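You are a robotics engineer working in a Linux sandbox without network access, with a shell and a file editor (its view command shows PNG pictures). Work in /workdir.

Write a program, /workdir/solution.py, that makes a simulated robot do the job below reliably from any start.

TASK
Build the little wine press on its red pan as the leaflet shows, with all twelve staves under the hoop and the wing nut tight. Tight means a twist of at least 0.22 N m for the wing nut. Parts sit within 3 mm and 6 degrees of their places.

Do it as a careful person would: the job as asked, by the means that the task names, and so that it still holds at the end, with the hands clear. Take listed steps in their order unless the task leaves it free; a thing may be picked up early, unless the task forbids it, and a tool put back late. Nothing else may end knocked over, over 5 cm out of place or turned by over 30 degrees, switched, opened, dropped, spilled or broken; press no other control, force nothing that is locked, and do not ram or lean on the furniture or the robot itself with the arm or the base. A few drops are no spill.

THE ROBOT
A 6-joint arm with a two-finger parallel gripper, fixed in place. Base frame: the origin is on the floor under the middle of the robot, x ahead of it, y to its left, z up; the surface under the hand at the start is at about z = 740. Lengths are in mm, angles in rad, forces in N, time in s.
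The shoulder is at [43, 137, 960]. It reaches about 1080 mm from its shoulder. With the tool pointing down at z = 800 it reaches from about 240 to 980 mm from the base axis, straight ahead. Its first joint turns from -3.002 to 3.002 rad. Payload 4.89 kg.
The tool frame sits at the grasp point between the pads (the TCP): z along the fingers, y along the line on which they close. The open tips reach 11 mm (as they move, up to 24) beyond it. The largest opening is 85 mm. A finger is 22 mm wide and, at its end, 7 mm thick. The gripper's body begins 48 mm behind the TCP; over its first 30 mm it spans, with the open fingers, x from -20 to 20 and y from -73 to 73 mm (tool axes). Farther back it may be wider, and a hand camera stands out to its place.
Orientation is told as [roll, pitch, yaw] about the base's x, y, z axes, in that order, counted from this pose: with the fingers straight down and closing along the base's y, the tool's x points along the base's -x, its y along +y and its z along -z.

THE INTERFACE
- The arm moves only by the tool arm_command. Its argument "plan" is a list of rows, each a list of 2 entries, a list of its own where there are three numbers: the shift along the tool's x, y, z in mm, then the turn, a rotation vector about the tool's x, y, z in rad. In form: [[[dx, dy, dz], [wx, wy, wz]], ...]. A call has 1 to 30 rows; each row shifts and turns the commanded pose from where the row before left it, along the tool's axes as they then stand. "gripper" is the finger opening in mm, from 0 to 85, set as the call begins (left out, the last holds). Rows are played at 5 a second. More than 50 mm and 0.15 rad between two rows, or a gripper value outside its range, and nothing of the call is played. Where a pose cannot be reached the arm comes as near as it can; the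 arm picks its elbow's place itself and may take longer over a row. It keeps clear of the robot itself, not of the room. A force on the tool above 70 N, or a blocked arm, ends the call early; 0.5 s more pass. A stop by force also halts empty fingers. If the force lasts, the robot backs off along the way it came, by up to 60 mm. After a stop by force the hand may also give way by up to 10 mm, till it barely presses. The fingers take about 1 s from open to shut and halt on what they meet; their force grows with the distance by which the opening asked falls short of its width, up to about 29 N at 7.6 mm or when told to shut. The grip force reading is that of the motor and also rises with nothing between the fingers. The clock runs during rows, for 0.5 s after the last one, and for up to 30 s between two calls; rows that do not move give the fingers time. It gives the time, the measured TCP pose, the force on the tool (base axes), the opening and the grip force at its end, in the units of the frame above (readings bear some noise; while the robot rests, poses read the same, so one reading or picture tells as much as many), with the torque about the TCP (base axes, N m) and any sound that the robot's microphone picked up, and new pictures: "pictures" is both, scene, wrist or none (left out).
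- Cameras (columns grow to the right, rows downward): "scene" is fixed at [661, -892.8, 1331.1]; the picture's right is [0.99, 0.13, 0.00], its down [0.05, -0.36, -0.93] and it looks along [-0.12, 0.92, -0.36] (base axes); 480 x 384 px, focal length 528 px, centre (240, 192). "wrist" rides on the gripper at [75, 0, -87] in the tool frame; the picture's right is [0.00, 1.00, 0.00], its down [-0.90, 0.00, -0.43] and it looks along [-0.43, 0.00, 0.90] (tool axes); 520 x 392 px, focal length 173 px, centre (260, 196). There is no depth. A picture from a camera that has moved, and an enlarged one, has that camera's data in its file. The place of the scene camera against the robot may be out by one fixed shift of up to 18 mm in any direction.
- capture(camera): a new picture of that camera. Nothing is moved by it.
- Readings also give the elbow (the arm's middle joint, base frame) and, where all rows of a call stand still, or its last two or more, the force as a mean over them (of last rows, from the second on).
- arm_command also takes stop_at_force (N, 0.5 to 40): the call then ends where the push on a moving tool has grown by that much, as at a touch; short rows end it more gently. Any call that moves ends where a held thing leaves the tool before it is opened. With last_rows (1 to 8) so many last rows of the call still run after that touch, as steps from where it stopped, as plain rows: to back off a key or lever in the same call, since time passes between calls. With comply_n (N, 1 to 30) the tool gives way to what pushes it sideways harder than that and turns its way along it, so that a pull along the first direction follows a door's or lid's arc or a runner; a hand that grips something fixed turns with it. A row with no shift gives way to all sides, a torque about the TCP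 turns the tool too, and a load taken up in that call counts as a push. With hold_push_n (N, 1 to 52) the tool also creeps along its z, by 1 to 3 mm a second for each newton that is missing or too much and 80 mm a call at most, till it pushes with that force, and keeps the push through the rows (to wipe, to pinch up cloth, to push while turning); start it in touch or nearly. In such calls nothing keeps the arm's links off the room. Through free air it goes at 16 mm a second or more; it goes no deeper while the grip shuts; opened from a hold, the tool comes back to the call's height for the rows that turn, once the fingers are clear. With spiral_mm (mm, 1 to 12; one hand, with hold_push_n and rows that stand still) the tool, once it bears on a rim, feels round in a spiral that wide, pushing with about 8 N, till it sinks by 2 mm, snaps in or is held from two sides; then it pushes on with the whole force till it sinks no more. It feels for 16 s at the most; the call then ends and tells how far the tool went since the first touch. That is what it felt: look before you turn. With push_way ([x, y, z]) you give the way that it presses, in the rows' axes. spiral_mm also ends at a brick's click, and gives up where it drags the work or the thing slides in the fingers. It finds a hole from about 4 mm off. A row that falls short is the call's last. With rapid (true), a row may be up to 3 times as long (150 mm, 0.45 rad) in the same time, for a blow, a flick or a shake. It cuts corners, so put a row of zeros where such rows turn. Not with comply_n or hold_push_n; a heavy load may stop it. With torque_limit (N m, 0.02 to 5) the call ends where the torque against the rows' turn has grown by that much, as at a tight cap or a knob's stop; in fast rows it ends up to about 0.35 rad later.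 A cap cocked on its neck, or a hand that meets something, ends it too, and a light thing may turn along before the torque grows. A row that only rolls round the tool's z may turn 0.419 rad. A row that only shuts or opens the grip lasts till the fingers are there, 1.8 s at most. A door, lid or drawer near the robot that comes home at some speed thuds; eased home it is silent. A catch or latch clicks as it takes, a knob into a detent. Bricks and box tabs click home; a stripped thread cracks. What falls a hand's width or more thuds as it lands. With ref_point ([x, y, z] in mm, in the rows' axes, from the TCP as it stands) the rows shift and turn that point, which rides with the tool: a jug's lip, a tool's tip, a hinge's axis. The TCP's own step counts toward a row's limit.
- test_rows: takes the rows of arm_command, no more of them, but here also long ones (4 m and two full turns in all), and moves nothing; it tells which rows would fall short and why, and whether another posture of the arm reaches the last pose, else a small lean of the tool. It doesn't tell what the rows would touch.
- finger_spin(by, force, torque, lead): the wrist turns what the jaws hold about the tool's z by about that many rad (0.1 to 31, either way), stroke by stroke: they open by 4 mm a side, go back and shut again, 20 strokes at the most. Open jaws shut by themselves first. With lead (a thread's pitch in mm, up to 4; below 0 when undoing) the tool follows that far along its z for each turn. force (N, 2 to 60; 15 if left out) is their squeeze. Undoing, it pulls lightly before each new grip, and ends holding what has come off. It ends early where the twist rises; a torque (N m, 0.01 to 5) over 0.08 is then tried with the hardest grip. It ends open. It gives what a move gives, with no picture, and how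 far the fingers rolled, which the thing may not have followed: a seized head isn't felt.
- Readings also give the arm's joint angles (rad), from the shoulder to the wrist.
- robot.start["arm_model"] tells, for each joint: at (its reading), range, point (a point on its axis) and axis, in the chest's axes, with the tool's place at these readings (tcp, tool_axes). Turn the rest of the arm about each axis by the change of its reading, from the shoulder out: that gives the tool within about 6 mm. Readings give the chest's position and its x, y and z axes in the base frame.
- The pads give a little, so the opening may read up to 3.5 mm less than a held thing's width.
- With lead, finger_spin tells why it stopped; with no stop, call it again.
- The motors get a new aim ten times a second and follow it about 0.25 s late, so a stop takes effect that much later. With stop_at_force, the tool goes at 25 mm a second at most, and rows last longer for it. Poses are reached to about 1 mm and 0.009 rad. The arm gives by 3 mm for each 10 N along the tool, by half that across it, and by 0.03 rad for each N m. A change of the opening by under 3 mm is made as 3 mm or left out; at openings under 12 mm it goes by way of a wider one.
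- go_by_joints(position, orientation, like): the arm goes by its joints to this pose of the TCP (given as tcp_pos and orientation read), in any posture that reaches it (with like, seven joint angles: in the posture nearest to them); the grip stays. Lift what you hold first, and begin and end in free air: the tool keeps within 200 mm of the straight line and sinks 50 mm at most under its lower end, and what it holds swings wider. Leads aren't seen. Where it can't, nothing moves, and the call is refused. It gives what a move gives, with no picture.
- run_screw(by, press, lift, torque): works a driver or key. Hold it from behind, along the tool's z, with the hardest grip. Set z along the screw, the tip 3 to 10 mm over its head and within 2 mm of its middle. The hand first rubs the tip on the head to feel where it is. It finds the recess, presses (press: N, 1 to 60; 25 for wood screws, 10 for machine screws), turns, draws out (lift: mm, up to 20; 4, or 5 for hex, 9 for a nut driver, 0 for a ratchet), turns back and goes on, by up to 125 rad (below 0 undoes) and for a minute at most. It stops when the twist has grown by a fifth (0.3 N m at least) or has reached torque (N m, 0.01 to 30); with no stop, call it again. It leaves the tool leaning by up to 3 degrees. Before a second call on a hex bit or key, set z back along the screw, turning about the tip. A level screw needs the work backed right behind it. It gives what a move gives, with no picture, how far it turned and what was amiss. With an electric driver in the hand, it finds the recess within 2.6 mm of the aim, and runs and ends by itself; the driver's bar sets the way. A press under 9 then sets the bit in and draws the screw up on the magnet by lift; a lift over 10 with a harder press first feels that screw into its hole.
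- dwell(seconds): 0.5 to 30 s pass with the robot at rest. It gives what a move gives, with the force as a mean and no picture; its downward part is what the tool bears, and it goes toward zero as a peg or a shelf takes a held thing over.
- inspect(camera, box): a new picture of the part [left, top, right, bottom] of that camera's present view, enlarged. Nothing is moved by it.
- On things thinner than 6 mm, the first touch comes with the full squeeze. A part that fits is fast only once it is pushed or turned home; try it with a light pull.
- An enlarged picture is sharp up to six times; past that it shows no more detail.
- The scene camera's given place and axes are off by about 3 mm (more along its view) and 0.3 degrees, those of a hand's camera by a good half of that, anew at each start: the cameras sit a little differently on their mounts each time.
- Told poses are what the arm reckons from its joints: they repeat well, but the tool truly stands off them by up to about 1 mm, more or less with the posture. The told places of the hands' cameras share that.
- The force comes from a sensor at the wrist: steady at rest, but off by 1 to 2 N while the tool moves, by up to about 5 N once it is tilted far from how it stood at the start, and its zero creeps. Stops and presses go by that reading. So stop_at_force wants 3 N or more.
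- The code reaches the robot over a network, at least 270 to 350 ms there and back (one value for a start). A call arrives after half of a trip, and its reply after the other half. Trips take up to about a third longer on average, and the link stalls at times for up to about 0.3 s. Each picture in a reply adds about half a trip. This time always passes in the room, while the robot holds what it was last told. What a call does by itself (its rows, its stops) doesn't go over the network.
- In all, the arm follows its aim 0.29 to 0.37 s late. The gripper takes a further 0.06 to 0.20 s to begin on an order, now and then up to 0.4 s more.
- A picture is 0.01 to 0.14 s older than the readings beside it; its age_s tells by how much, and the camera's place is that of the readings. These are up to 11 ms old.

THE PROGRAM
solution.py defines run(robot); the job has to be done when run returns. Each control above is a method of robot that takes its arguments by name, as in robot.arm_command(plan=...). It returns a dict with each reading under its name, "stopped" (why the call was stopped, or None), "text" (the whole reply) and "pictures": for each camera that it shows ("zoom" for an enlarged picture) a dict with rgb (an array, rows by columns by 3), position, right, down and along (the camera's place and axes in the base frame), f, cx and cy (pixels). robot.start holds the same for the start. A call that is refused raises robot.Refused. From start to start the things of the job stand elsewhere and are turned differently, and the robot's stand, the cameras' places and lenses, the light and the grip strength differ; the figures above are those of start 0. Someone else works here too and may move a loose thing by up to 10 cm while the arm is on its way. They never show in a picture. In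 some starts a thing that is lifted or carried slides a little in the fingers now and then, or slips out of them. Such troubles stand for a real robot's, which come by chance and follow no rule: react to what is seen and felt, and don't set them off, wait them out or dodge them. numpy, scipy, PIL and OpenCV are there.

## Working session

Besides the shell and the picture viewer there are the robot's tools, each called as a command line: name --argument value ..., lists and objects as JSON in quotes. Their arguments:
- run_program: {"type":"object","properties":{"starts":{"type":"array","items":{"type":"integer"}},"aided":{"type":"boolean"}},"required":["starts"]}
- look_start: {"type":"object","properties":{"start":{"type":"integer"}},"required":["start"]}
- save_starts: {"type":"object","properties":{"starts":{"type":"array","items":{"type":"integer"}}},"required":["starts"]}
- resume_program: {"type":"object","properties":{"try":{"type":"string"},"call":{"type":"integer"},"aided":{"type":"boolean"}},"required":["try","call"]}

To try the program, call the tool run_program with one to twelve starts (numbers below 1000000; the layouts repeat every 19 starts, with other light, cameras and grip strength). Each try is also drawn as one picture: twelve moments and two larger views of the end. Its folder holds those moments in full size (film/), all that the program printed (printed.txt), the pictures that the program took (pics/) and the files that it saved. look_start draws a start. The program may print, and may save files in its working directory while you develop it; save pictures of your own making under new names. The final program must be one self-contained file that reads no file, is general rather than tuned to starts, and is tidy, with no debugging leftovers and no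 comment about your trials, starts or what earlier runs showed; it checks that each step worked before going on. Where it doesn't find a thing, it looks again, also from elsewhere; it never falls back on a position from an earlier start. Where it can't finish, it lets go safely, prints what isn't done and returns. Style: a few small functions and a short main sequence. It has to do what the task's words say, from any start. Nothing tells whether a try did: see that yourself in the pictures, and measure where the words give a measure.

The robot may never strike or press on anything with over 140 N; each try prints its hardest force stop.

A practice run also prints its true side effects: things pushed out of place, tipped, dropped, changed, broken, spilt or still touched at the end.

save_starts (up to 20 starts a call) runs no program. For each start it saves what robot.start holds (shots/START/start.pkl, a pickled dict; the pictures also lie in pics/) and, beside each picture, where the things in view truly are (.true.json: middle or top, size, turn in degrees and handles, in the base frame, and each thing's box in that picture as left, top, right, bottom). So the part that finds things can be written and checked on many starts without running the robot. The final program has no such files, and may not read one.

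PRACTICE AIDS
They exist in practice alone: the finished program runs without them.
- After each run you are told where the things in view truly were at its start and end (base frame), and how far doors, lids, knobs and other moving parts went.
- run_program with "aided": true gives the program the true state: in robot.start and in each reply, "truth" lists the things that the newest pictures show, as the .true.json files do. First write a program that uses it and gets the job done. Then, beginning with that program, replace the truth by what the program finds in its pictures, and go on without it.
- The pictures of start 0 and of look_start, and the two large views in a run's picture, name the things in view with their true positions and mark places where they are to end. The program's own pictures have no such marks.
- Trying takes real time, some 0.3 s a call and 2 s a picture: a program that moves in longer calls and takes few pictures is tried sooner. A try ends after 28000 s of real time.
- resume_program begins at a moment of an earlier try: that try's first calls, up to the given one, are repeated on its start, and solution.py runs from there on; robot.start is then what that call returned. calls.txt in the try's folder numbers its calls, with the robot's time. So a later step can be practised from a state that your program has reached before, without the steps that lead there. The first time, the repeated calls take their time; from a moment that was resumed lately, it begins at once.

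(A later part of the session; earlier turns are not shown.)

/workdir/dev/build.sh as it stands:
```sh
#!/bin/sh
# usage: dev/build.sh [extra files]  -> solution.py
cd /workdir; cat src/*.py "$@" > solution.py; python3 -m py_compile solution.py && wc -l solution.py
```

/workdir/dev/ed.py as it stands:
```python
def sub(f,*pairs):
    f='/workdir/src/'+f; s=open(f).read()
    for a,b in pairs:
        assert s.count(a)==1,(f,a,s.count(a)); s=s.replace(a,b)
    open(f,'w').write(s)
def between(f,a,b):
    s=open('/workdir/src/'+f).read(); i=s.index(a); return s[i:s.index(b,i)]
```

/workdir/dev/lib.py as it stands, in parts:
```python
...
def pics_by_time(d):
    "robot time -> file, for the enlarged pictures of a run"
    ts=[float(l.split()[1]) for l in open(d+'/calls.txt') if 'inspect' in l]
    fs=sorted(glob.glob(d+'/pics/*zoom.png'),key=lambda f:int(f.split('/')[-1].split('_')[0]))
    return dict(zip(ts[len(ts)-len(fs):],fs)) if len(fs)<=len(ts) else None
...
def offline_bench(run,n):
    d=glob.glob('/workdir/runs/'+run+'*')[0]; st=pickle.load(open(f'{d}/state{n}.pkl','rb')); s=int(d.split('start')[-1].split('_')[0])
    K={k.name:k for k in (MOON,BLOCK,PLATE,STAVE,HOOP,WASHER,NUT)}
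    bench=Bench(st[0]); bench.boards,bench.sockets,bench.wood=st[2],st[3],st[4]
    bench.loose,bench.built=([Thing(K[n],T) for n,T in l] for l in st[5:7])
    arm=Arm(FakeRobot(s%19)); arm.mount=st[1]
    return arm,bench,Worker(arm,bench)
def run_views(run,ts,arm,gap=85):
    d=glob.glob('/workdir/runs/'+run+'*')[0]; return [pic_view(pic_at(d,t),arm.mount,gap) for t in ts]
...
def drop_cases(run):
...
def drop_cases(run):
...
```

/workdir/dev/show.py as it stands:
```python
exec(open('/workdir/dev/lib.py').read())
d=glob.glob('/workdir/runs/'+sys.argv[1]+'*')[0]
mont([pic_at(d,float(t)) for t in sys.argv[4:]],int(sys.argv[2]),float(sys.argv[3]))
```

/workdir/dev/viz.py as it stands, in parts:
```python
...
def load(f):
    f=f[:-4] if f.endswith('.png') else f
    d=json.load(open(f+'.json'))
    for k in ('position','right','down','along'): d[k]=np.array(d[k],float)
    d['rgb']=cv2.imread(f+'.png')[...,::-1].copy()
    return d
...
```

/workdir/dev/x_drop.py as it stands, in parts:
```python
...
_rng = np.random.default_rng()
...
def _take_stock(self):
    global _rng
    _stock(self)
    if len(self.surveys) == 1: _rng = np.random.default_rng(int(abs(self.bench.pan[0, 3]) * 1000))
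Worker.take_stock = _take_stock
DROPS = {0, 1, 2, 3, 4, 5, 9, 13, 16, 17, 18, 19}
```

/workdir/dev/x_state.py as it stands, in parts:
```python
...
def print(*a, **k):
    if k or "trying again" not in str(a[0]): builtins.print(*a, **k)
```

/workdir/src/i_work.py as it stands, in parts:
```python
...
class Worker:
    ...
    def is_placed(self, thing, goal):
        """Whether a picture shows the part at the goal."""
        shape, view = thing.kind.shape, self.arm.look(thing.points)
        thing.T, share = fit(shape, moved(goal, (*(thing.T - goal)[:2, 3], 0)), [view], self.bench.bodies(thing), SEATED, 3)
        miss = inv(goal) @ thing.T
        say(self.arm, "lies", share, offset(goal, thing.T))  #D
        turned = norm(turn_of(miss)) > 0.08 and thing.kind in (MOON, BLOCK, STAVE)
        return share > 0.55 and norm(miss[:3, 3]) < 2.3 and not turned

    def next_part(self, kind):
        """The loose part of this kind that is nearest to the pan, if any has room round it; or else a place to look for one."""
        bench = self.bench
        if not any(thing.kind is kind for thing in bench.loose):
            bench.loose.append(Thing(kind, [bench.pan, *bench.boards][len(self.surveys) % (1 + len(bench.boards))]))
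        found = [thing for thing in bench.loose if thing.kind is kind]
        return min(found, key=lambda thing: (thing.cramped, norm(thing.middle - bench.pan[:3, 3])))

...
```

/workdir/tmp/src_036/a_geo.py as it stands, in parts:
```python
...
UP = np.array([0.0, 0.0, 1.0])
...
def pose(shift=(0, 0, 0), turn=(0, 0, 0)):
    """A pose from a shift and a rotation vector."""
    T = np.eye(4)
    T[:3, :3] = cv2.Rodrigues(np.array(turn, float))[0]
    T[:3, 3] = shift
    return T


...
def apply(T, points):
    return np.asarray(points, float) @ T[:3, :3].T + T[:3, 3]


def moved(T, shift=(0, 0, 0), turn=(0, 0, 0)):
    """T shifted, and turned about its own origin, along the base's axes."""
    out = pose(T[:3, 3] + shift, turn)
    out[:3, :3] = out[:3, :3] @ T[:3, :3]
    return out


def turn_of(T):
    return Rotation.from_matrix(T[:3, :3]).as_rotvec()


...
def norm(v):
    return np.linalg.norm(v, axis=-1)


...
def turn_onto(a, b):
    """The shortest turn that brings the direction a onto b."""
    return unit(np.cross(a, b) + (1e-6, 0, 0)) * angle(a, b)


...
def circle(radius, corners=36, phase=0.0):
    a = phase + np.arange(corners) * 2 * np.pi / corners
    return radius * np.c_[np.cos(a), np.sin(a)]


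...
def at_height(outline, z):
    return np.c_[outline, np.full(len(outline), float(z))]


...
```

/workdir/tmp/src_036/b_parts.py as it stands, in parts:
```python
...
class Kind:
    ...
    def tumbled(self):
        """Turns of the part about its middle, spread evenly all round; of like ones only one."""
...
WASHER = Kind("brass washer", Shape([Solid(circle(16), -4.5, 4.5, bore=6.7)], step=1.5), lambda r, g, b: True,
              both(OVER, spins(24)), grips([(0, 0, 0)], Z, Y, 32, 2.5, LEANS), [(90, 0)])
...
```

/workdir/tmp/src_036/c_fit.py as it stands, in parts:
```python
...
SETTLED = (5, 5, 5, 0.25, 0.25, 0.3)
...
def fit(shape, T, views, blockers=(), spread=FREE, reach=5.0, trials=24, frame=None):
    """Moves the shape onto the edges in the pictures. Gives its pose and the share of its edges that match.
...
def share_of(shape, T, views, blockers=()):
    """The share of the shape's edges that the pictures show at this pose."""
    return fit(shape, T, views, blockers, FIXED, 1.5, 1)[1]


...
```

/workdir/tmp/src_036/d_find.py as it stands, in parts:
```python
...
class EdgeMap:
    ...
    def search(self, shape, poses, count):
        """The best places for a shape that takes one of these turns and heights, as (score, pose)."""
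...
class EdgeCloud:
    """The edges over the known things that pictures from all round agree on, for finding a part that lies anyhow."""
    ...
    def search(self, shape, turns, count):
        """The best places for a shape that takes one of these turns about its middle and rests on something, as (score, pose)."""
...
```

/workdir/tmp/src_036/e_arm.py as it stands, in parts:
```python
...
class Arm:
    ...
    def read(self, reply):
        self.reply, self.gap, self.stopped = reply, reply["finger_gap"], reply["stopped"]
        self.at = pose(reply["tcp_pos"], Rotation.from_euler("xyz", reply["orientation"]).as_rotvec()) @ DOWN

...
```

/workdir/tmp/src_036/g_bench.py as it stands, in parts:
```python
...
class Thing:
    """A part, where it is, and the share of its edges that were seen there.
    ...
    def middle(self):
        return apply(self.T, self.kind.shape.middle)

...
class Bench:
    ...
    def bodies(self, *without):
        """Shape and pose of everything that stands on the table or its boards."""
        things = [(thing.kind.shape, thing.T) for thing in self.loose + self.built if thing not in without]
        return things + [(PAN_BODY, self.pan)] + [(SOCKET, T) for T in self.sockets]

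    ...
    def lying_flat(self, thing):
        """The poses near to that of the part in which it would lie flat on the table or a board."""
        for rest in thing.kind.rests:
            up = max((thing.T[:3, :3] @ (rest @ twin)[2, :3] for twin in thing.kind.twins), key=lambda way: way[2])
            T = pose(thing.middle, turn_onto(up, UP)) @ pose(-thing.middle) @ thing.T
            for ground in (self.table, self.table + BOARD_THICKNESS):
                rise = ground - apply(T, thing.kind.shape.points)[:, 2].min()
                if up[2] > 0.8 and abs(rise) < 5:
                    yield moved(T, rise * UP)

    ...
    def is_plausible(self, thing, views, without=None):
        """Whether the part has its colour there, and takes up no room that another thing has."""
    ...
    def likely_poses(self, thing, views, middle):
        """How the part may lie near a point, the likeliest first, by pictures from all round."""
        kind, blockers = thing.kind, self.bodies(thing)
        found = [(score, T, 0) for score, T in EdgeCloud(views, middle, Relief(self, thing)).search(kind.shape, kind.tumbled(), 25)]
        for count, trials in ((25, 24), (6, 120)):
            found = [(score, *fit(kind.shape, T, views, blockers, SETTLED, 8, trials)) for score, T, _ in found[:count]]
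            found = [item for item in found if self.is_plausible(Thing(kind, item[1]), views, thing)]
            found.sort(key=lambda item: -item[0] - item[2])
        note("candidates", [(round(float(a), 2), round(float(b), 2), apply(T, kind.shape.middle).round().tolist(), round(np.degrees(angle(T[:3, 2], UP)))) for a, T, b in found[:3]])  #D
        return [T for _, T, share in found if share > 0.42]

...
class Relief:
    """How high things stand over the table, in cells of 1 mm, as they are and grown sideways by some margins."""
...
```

run_program --starts '[41,100]'

```text
start 41: the program ran to its end; ended at 175 s after 65 calls; force stops 0; side effects: none; picture: runs/037_start41/film.png
truly, at the start (base frame, mm): press pan middle [524.0, 483.0, 810.0], turned -133.0 degrees; oak stave middle [336.0, 866.0, 792.0], turned -45.0 degrees; oak stave middle [382.0, 820.0, 792.0], turned -45.0 degrees; oak stave middle [428.0, 774.0, 792.0], turned -45.0 degrees; oak stave middle [474.0, 728.0, 792.0], turned -45.0 degrees; oak stave middle [290.0, 820.0, 792.0], turned -45.0 degrees; oak stave middle [336.0, 774.0, 792.0], turned -45.0 degrees; oak stave middle [382.0, 728.0, 792.0], turned -45.0 degrees; oak stave middle [428.0, 682.0, 792.0], turned -45.0 degrees; oak stave middle [244.0, 774.0, 792.0], turned -45.0 degrees; oak stave middle [290.0, 728.0, 792.0], turned -45.0 degrees; oak stave middle [336.0, 682.0, 792.0], turned -45.0 degrees; oak stave middle [382.0, 636.0, 792.0], turned -45.0 degrees; half-moon board middle [592.0, 235.0, 766.0], turned 45.0 degrees; pale block middle [364.0, 904.0, 755.0], turned 24.0 degrees; half-moon board middle [703.0, 125.0, 766.0], turned -34.0 degrees
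truly, at the end (base frame, mm): press pan middle [524.0, 483.0, 810.0], turned -133.0 degrees; oak stave middle [336.0, 866.0, 792.0], turned -45.0 degrees; oak stave middle [382.0, 820.0, 792.0], turned -45.0 degrees; oak stave middle [428.0, 774.0, 792.0], turned -45.0 degrees; oak stave middle [474.0, 728.0, 792.0], turned -45.0 degrees; oak stave middle [290.0, 820.0, 792.0], turned -45.0 degrees; oak stave middle [336.0, 774.0, 792.0], turned -45.0 degrees; oak stave middle [382.0, 728.0, 792.0], turned -45.0 degrees; oak stave middle [428.0, 682.0, 792.0], turned -45.0 degrees; oak stave middle [244.0, 774.0, 792.0], turned -45.0 degrees; oak stave middle [290.0, 728.0, 792.0], turned -45.0 degrees; oak stave middle [336.0, 682.0, 792.0], turned -45.0 degrees; oak stave middle [382.0, 636.0, 792.0], turned -45.0 degrees; half-moon board middle [592.0, 235.0, 766.0], turned 45.0 degrees; half-moon board middle [703.0, 125.0, 766.0], turned -34.0 degrees; pale block middle [208.0, 819.0, 749.0], turned 134.0 degrees
Stopped: it is not near where it was. Not done: half-moon board, half-moon board, pale block, tightening the wing nut.

start 100: the program ran to its end; ended at 391 s after 152 calls; force stops 0; side effects: none; picture: runs/037_start100/film.png
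truly, at the start (base frame, mm): press pan middle [541.0, 371.0, 810.0], turned -67.0 degrees; oak stave middle [363.0, 745.0, 792.0], turned -46.0 degrees; oak stave middle [408.0, 698.0, 792.0], turned -46.0 degrees; oak stave middle [453.0, 652.0, 792.0], turned -46.0 degrees; oak stave middle [498.0, 605.0, 792.0], turned -46.0 degrees; oak stave middle [316.0, 700.0, 792.0], turned -46.0 degrees; oak stave middle [361.0, 653.0, 792.0], turned -46.0 degrees; oak stave middle [407.0, 606.0, 792.0], turned -46.0 degrees; oak stave middle [452.0, 560.0, 792.0], turned -46.0 degrees; oak stave middle [270.0, 655.0, 792.0], turned -46.0 degrees; oak stave middle [315.0, 608.0, 792.0], turned -46.0 degrees; oak stave middle [360.0, 561.0, 792.0], turned -46.0 degrees; oak stave middle [405.0, 515.0, 792.0], turned -46.0 degrees; half-moon board middle [651.0, 144.0, 766.0], turned -45.0 degrees; pale block middle [148.0, 583.0, 759.0], turned 8.0 degrees; half-moon board middle [755.0, -37.0, 764.0], turned 97.0 degrees
truly, at the end (base frame, mm): press pan middle [541.0, 371.0, 810.0], turned -67.0 degrees; oak stave middle [363.0, 745.0, 792.0], turned -46.0 degrees; oak stave middle [408.0, 698.0, 792.0], turned -46.0 degrees; oak stave middle [453.0, 651.0, 792.0], turned -46.0 degrees; oak stave middle [498.0, 605.0, 792.0], turned -46.0 degrees; oak stave middle [316.0, 700.0, 792.0], turned -46.0 degrees; oak stave middle [361.0, 653.0, 792.0], turned -46.0 degrees; oak stave middle [407.0, 606.0, 792.0], turned -46.0 degrees; oak stave middle [452.0, 560.0, 792.0], turned -46.0 degrees; oak stave middle [270.0, 655.0, 792.0], turned -46.0 degrees; oak stave middle [315.0, 608.0, 792.0], turned -46.0 degrees; oak stave middle [360.0, 561.0, 792.0], turned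 -46.0 degrees; oak stave middle [405.0, 515.0, 792.0], turned -46.0 degrees; half-moon board middle [579.0, 387.0, 791.0], turned -67.0 degrees; pale block middle [148.0, 583.0, 759.0], turned 8.0 degrees; half-moon board middle [530.0, 367.0, 791.0], turned 113.0 degrees
```

```bash
cd /workdir; for s in 41 100; do echo == $s; sed -n '3,60p' runs/037_start$s/log.txt | cut -c1-170; done
```

```text
== 41
  38 == step 0
  71 stock 0.68
boards [[317.0, 708.0], [734.0, 293.0]] [0.13 0.13 0.58]
racked [0.61, 0.63, 0.63, 0.65, 0.66, 0.66, 0.67, 0.67, 0.68, 0.7, 0.71, 0.75]
hoop [0.78, 0.19]
half-moon board [0.64, 0.59, 0.27]
red plate [0.66, 0.01]
wing nut [0.65, 0.28]
brass washer [0.71, 0.27]
pale block [0.81, 0.74, 0.25]
 105 seen pale block 0.81 [-0.5, 0.2, 0.5, 0.1, 0.2, 0.4]
 105 DRAG pale block [363.87, 904.85, 755.91] False
 113 seen brass washer 0.88 [0.3, 0.2, -0.5, 2.8, 0.9, 0.1]
 113 DRAG brass washer [800.89, 228.09, 754.14] True
 113 drag [31.82, -31.82, 0.0] 0.0
 126 after None [-0.5, 0.2, -0.5]
 128 seen brass washer 0.54 [3.1, -1.9, -0.0, 0.0, 0.0, -0.8]
 160 ring
candidates [(0.39, 0.42, [836.0, 194.0, 748.0], 10), (0.13, 0.54, [688.0, 324.0, 753.0], 121), (0.24, 0.41, [721.0, 306.0, 753.0], 121)]
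 172 seen brass washer 0.26 [-0.0, 2.5, -1.6, 0.4, -0.0, -0.1]
== 100
  42 == step 0
  76 stock 0.85
boards [[340.0, 587.0], [777.0, 179.0]] [0.13 0.14 0.66]
racked [0.66, 0.69, 0.72, 0.72, 0.73, 0.74, 0.74, 0.75, 0.75, 0.75, 0.77, 0.8]
hoop [0.86, 0.21]
half-moon board [0.76, 0.73, 0.42]
red plate [0.79, 0.18]
wing nut [0.8, 0.36]
brass washer [0.82, 0.46]
pale block [0.87, 0.79, 0.29]
 110 seen pale block 0.82 [0.7, 0.3, 1.8, 1.6, -0.1, -0.3]
 110 DRAG pale block [263.06, 515.98, 758.51] True
 110 drag [-38.97, -22.5, 0.0] 0.0
 124 after None [-0.2, 0.4, 0.4]
 127 seen pale block 0.87 [-1.9, -6.2, 0.0, -0.0, -0.0, 0.2]
 127 DRAGGED [5.29, 3.82, 0.0]
 134 seen brass washer 0.92 [-0.2, 0.2, 0.6, 0.7, -2.0, 0.4]
 134 DRAG brass washer [821.08, 31.52, 754.01] True
 134 drag [45.0, 0.0, 0.0] 0.0
 148 after None [-0.3, -0.3, 0.3]
 151 seen brass washer 0.13 [3.1, -2.0, 0.0, 0.0, -0.0, 2.1]
 183 ring
candidates [(0.39, 0.77, [847.0, 34.0, 743.0], 1), (0.14, 0.58, [756.0, 220.0, 757.0], 67), (0.13, 0.54, [769.0, 217.0, 750.0], 63)]
 196 seen brass washer 0.94 [-0.1, -0.0, 0.7, -0.1, 0.5, 0.4]
 196 DRAGGED [-19.02, 2.48, -10.0]
 199 seen wing nut 0.88 [-2.9, 1.2, 0.1, 0.3, -0.1, 16.0]
 199 DRAG wing nut [847.03, 126.11, 762.48] True
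 199 drag [-43.47, -11.65, 0.0] 0.0
 213 after None [-0.4, 0.0, -0.2]
 216 seen wing nut 0.23 [5.1, -1.5, 3.7, -0.0, -0.8, -32.0]
 248 ring
candidates [(0.35, 0.76, [816.0, 114.0, 761.0], 90), (0.22, 0.23, [833.0, 111.0, 750.0], 169), (0.2, 0.24, [805.0, 130.0, 758.0], 74)]
 264 seen wing nut 0.9 [-0.3, 1.3, -0.0, 0.2, 0.0, -0.5]
 264 DRAGGED [12.22, -0.87, 0.0]
 268 seen red plate 0.88 [-0.2, 0.1, 0.9, 0.1, -0.8, -0.4]
 268 DRAG red plate [916.8, 193.56, 760.09] True
 268 drag [45.0, 0.0, 0.0] 5.0
 282 after None [0.1, -0.3, 0.1]
 285 seen red plate 0.84 [-5.5, 0.0, 0.0, 0.0, -0.0, -0.9]
 285 DRAGGED [-5.5, 0.11, 0.05]
 289 seen half-moon board 0.88 [-0.3, 0.0, 0.6, -0.4, 0.2, -0.0]
 289 plan True 0.61 width 72 tilts [10, 10]
 292 last 0.88 [0.1, -0.1, -0.0, 0.0, -0.0, 0.0]
 299 grip 72.1 [0.1, 0.5, 0.1, 0.2, -0.1, 0.3]
 305 held 0.85 0.87 gap 72.1 [-0.7, -0.3, 1.0, 0.1, -0.1, -0.1]
 305 guide 0.89 [-0.2, 0.1, 0.1, -0.0, -0.0, 0.0]
 313 down [0.28, 0.33, -0.94] [-0.1, -0.1, 1.6] True
 317 lies 0.8 [0.1, 0.3, -0.9, -0.1, -0.1, 0.5]
 317 == step 1
 322 seen half-moon board 0.83 [0.1, 0.4, 0.4, 1.4, 0.0, 0.3]
 322 plan True 0.71 width 72 tilts [23, 10]
 325 last 0.89 [0.2, 0.0, -0.1, 0.4, -0.2, -0.1]
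 332 grip 72.1 [-0.2, -0.2, 0.4, -0.1, -0.0, -0.1]
 339 held 0.78 0.8 gap 72.1 [-0.0, -0.3, 0.9, 0.2, -0.1, -0.0]
 339 guide 0.9 [-0.2, -0.0, 0.2, -0.0, 0.0, 0.0]
 347 down [-0.44, -0.12, -0.74] [0.0, -0.1, 1.4] True
 352 lies 0.89 [0.4, 0.6, -0.7, 0.1, -0.1, 0.0]
 352 == step 2
```

```bash
cd /workdir; python3 dev/show.py 037_start41 3 0.85 113 128 133 137 141 150
```

```text
(no output)
```

View /workdir/tmp/a.png

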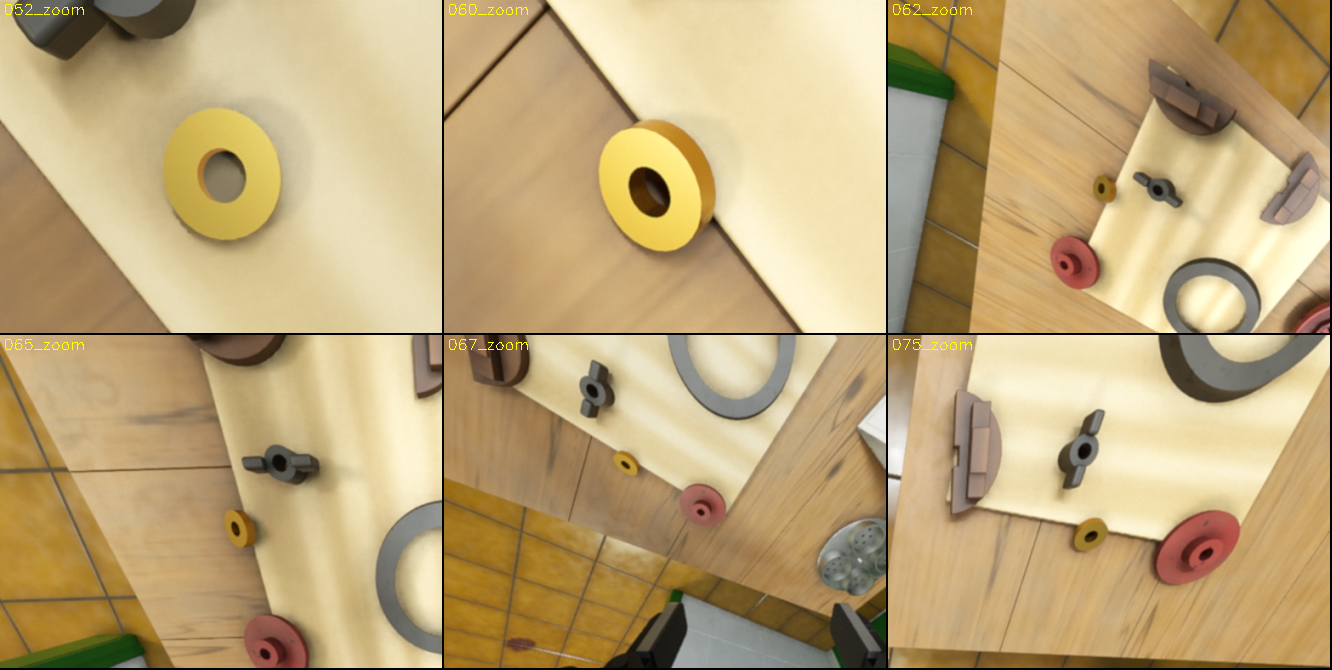

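```bash
cd /workdir; sed -n '60,100p' dev/lib.py; cat dev/t_cloud.py; cat > tmp/w.py <<'E'
exec(open('/workdir/dev/lib.py').read())
arm,b,w=offline_bench('037_start41',0); _,b2,_=offline_bench('031_start117',1)
b.boards,b.sockets,b.wood,b.loose=b2.boards,b2.sockets,b2.wood,b2.loose
m=pics_by_time('/workdir/runs/037_start41'); ts=[t for t in sorted(m) if 129<t<161]; print(ts)
vs=run_views('037_start41',ts,arm); th=w.next_part(WASHER); th.T=moved(th.T,(31.8,-31.8,0)); mid=np.r_[th.middle[:2],b.table]
c=EdgeCloud(vs,mid,Relief(b,th)).search(WASHER.shape,WASHER.tumbled(),5); bl=b.bodies(th)
d=lambda T:(T[:3,3].round().tolist(),(T[:3,2]*np.sign(T[2,2])).round(2).tolist())
for s,T in c[:2]:
    print('cloud %.2f'%s,*d(T))
    for k in range(4):
        T,sh=fit(WASHER.shape,T,vs,bl,SETTLED,8,120); print('   %.2f'%sh,*d(T))
T=c[0][1]
for a in at_height(circle(0.4,6),0):
    T2,sh=fit(WASHER.shape,moved(T,(0,0,0),a),vs,bl,SETTLED,8,24); print('tilted %.2f'%sh,*d(T2))
E
python3 tmp/w.py
```

```text
    "for each drop of a run: (tag, arm, bench, worker, thing, wide views, first survey)"
    d=glob.glob('/workdir/runs/'+run+'*')[0]; L=open(d+'/log.txt').read().splitlines(); m=pics_by_time(d); ts=sorted(m)
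    for i,l in enumerate(L):
        if 'dropped on purpose' in l or 'slipped' in l:
            t=int(l.split()[0]); c=next((x for x in L[i:i+5] if x.endswith(' ring') or 'candidates' in x),None)
            if not c: continue
            tc=int(c.split()[0]); arm,b,w=offline_bench(run,10000+t); name=' '.join(L[i+1].split()[2:4]) if 'seen' in L[i+1] else ''
            kind=[k for k in KIT if name.startswith(k.name)][0]
            vs=[pic_view(m[x],arm.mount) for x in ts if t<x<=tc+1][1:]
            th=min((x for x in b.loose if x.kind is kind),key=lambda x:share_of(kind.shape,x.T,vs) if vs[0].covers(vs[0].project(x.middle)[0]) else 0.3+norm(x.middle-b.pan[:3,3])/1e4)
            yield f'{run}_{t}',arm,b,w,th,vs
def view_middle(vs,z):
    P=[]
    for v in vs:
        r=v.camera[:3,:3]@np.r_[(np.array(v.image.shape[1::-1])/2-v.centre)/v.f,1]; P.append(v.camera[:3,3]+r*(z-v.camera[2,3])/r[2])
    return np.mean(P,0)
def tool_of(v):
    R=np.array([[0,1,0],[-0.9032,0,-0.4292],[-0.4292,0,0.9032]]).T
    C=np.eye(4);C[:3,:3]=Rotation.from_matrix(R).as_matrix();C[:3,3]=(75,0,-86.2)
    return v.told@inv(C)
def drop_cases(run):
    "for each drop of a run: (tag, arm, bench, worker, thing, wide views); the thing is where the hand lost it"
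    d=glob.glob('/workdir/runs/'+run+'*')[0]; L=open(d+'/log.txt').read().splitlines(); m=pics_by_time(d); ts=sorted(m)
    for i,l in enumerate(L):
        if 'dropped on purpose' in l or 'slipped' in l:
            t=int(l.split()[0]); c=next((x for x in L[i:i+5] if x.endswith(' ring') or 'candidates' in x),None)
            if not c or 'seen' not in L[i+1]: continue
            tc=int(c.split()[0]); arm,b,w=offline_bench(run,10000+t); name=' '.join(L[i+1].split()[2:4])
            kind=[k for k in KIT if name.startswith(k.name)][0]
            vs=[pic_view(m[x],arm.mount) for x in ts if t<x<=tc+1]
            th=w.next_part(kind); th.T=moved(th.T,apply(tool_of(vs[0]),(80,-40,150))-th.middle)
            yield f'{run}_{t}',arm,b,w,th,vs[1:]
exec(open('/workdir/dev/lib.py').read())
import os
exec(os.environ.get('SET',''))
ims=[]; res={}
for run in sys.argv[2:]:
  for tag,arm,b,w,th,vs in drop_cases(run):
    if os.environ.get('ONLY') and not any(tag.endswith(x) or x==th.kind.name.split()[-1] for x in os.environ['ONLY'].split()): continue
    kind=th.kind; mid=np.r_[th.middle[:2],b.table]; R=Relief(b,th); t0=time.time(); vs=vs[:8]
    c=EdgeCloud(vs,mid,lambda p:R.heights(p,0)); t1=time.time(); turns=kind.tumbled()
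    pk=c.search(kind.shape,turns,25); t2=time.time()
    f=[(*fit(kind.shape,T,vs,b.bodies(th),SETTLED,8),i,s) for i,(s,T) in enumerate(pk)]; f.sort(key=lambda x:-x[1]); T,sh,i,s=f[0]
    m=apply(T,kind.shape.middle); other=next((x for x in f if norm(apply(x[0],kind.shape.middle)-m)>25),(0,0,0,0))
    print(tag[9:],kind.name.split()[-1],'#%d %.2f/%.2f sh %.2f/%.2f z %d tilt %d'%(i,s,pk[0][0],sh,other[1],m[2]-b.table,np.degrees(angle(T[:3,2],UP))),'t',round(t1-t0),round(t2-t1),round(time.time()-t2),flush=True)
    res[tag]=(T,sh)
    v=max(vs,key=lambda v:len(visible_edges(kind.shape,T,v,b.bodies(th)))); im=overlay(kind.shape,T,v); x,y=v.project(m)[0]*2
    im=cv2.getRectSubPix(im,(360,360),(x,y)); cv2.putText(im,tag[9:]+' %.2f'%sh,(3,24),0,.8,(255,0,0),2); ims.append((tag,sh,im))
pickle.dump(ims,open(f'tmp/ims{sys.argv[1]}.pkl','wb')); pickle.dump(res,open(f'tmp/res{sys.argv[1]}.pkl','wb'))
[133.2, 136.6, 140.5, 144.0, 148.1, 151.6, 155.3, 160.0]
cloud 0.39 [836.0, 196.0, 749.0] [0.04, -0.35, 0.94]
   0.42 [836.0, 194.0, 748.0] [0.05, -0.18, 0.98]
   0.42 [836.0, 194.0, 748.0] [0.05, -0.17, 0.98]
   0.42 [836.0, 194.0, 748.0] [0.05, -0.17, 0.98]
   0.42 [836.0, 194.0, 748.0] [0.05, -0.17, 0.98]
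cloud 0.24 [723.0, 299.0, 758.0] [0.21, 0.98, 0.0]
   0.35 [725.0, 305.0, 753.0] [0.15, 0.85, 0.5]
   0.40 [721.0, 306.0, 752.0] [0.2, 0.85, 0.5]
   0.44 [717.0, 308.0, 750.0] [0.24, 0.84, 0.49]
   0.56 [719.0, 312.0, 740.0] [0.22, 0.82, 0.53]
tilted 0.62 [836.0, 193.0, 751.0] [0.36, -0.33, 0.87]
tilted 0.62 [836.0, 193.0, 751.0] [0.36, -0.33, 0.87]
tilted 0.62 [836.0, 193.0, 751.0] [0.36, -0.33, 0.87]
tilted 0.42 [836.0, 194.0, 748.0] [0.05, -0.17, 0.98]
tilted 0.42 [836.0, 194.0, 748.0] [0.05, -0.18, 0.98]
tilted 0.42 [836.0, 194.0, 748.0] [0.05, -0.18, 0.98]
```

```bash
cd /workdir; cat > dev/t_likely.py <<'E'
exec(open('/workdir/dev/lib.py').read())
note=lambda *a:None
found=pickle.load(open('tmp/found035.pkl','rb')); n=ok=0; tot=0
for run in sys.argv[2:]:
  for tag,arm,b,w,th,vs in drop_cases(run):
    if tag not in found: continue
    vs=vs[:8]; t0=time.time(); P=b.likely_poses(th,vs,np.r_[th.middle[:2],b.table]); sh=th.kind.shape; bl=b.bodies(th)
    ref=share_of(sh,found[tag][0],vs,bl); got=share_of(sh,P[0],vs,bl) if P else 0
    d=norm(apply(P[0],sh.middle)-apply(found[tag][0],sh.middle)) if P else 999
    n+=1; ok+=d<4; tot+=time.time()-t0
    if d>2.5 or abs(got-ref)>.04: print(tag[9:],th.kind.name.split()[-1],'d %.0f ref %.2f got %.2f'%(d,ref,got),flush=True)
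print(ok,'of',n,'%.0fs each'%(tot/n))
E
cat > tmp/e.py <<'E'
exec(open('/workdir/dev/ed.py').read())
sub('a_geo.py',("def turn_of(T):",'''def turned(T, point, turn):
    """T turned about a point, along the base's axes."""
    return pose(point, turn) @ pose(-point) @ T


def turn_of(T):'''))
sub('g_bench.py',("T = pose(thing.middle, turn_onto(up, UP)) @ pose(-thing.middle) @ thing.T","T = turned(thing.T, thing.middle, turn_onto(up, UP))"),
(between('g_bench.py',"        kind, blockers = thing.kind, self.bodies(thing)\n        found = [(score, T, 0)","        note(\"candidates"),
'''        kind, shape, blockers = thing.kind, thing.kind.shape, self.bodies(thing)

        def refined(T, tips, trials):
            fits = [fit(shape, turned(T, apply(T, shape.middle), tip), views, blockers, SETTLED, 8, trials) for tip in tips]
            return max(fits, key=lambda item: item[1])

        tips = at_height(np.vstack([(0, 0), circle(min(0.35, 9 / shape.radius), 5)]), 0)
        found = EdgeCloud(views, middle, Relief(self, thing)).search(shape, kind.tumbled(), 25)
        for count, effort in ((25, (tips[:1], 24)), (6, (tips, 80))):
            found = [(score, *refined(T, *effort)) for score, T, *_ in found[:count]]
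            found = [item for item in found if self.is_plausible(Thing(kind, item[1]), views, thing)]
            found.sort(key=lambda item: -item[0] - item[2])
'''))
sub('i_work.py',("turned = norm(turn_of(miss))","askew = norm(turn_of(miss))"),("and not turned","and not askew"))
E
python3 tmp/e.py; timeout 575 dev/both.sh t_likely.py
```

```text
(no output)
```

```bash
cd /workdir; sleep 420; cat tmp/c1.txt tmp/c2.txt; pgrep -f t_likely
```

```text
126_210 block d 230 ref 0.76 got 0.75
126_1311 stave d 1 ref 0.53 got 0.62
128_1628 stave d 134 ref 0.62 got 0.64
128_1905 washer d 2 ref 0.48 got 0.58
127_959 stave d 398 ref 0.66 got 0.65
130_251 block d 999 ref 0.46 got 0.00
130_1192 stave d 2 ref 0.52 got 0.68
130_1346 stave d 4 ref 0.62 got 0.78
130_1756 stave d 2 ref 0.64 got 0.73
130_1980 stave d 154 ref 0.68 got 0.76
131_352 block d 999 ref 0.58 got 0.00
131_4135 stave d 110 ref 0.70 got 0.67
27 of 32 18s each
```

```bash
cd /workdir; cat >> tmp/w.py <<'E'
print([d(T) for T in b.likely_poses(th,vs,mid)][:2])
E
python3 tmp/w.py | tail -2
cp dev/x_drop.py dev/x_drop3.py; python3 - <<'E'
s=open('/workdir/dev/x_drop3.py').read()
s=s.replace("    if len(self.surveys) == 1: _rng = np.random.default_rng(int(abs(self.bench.pan[0, 3]) * 1000))\n",
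"    if len(self.surveys) == 1:\n        _rng = np.random.default_rng(int(abs(self.bench.pan[0, 3]) * 1000))\n        DROPS.update([int(_rng.integers(0, 5)), int(_rng.integers(5, 17)), int(_rng.integers(17, 20))])\n")
s=s.replace("DROPS = {0, 1, 2, 3, 4, 5, 9, 13, 16, 17, 18, 19}","DROPS = set()")
open('/workdir/dev/x_drop3.py','w').write(s)
E
dev/build.sh dev/x_state.py dev/x_drop3.py; python3 dev/smoke.py | tail -3
```

```text
candidates [(0.39, 0.62, [836.0, 193.0, 751.0], 29), (0.14, 0.57, [691.0, 323.0, 750.0], 58), (0.23, 0.46, [711.0, 310.0, 750.0], 60)]
[([836.0, 193.0, 751.0], [0.36, -0.33, 0.87]), ([691.0, 323.0, 750.0], [0.57, 0.62, 0.53])]
1573 solution.py
  68 seen pale block 0.85 [-0.6, 0.1, -0.0, 0.2, 0.4, 0.2]
  68 MISHAP the fingers find no room round it
smoke ok
```

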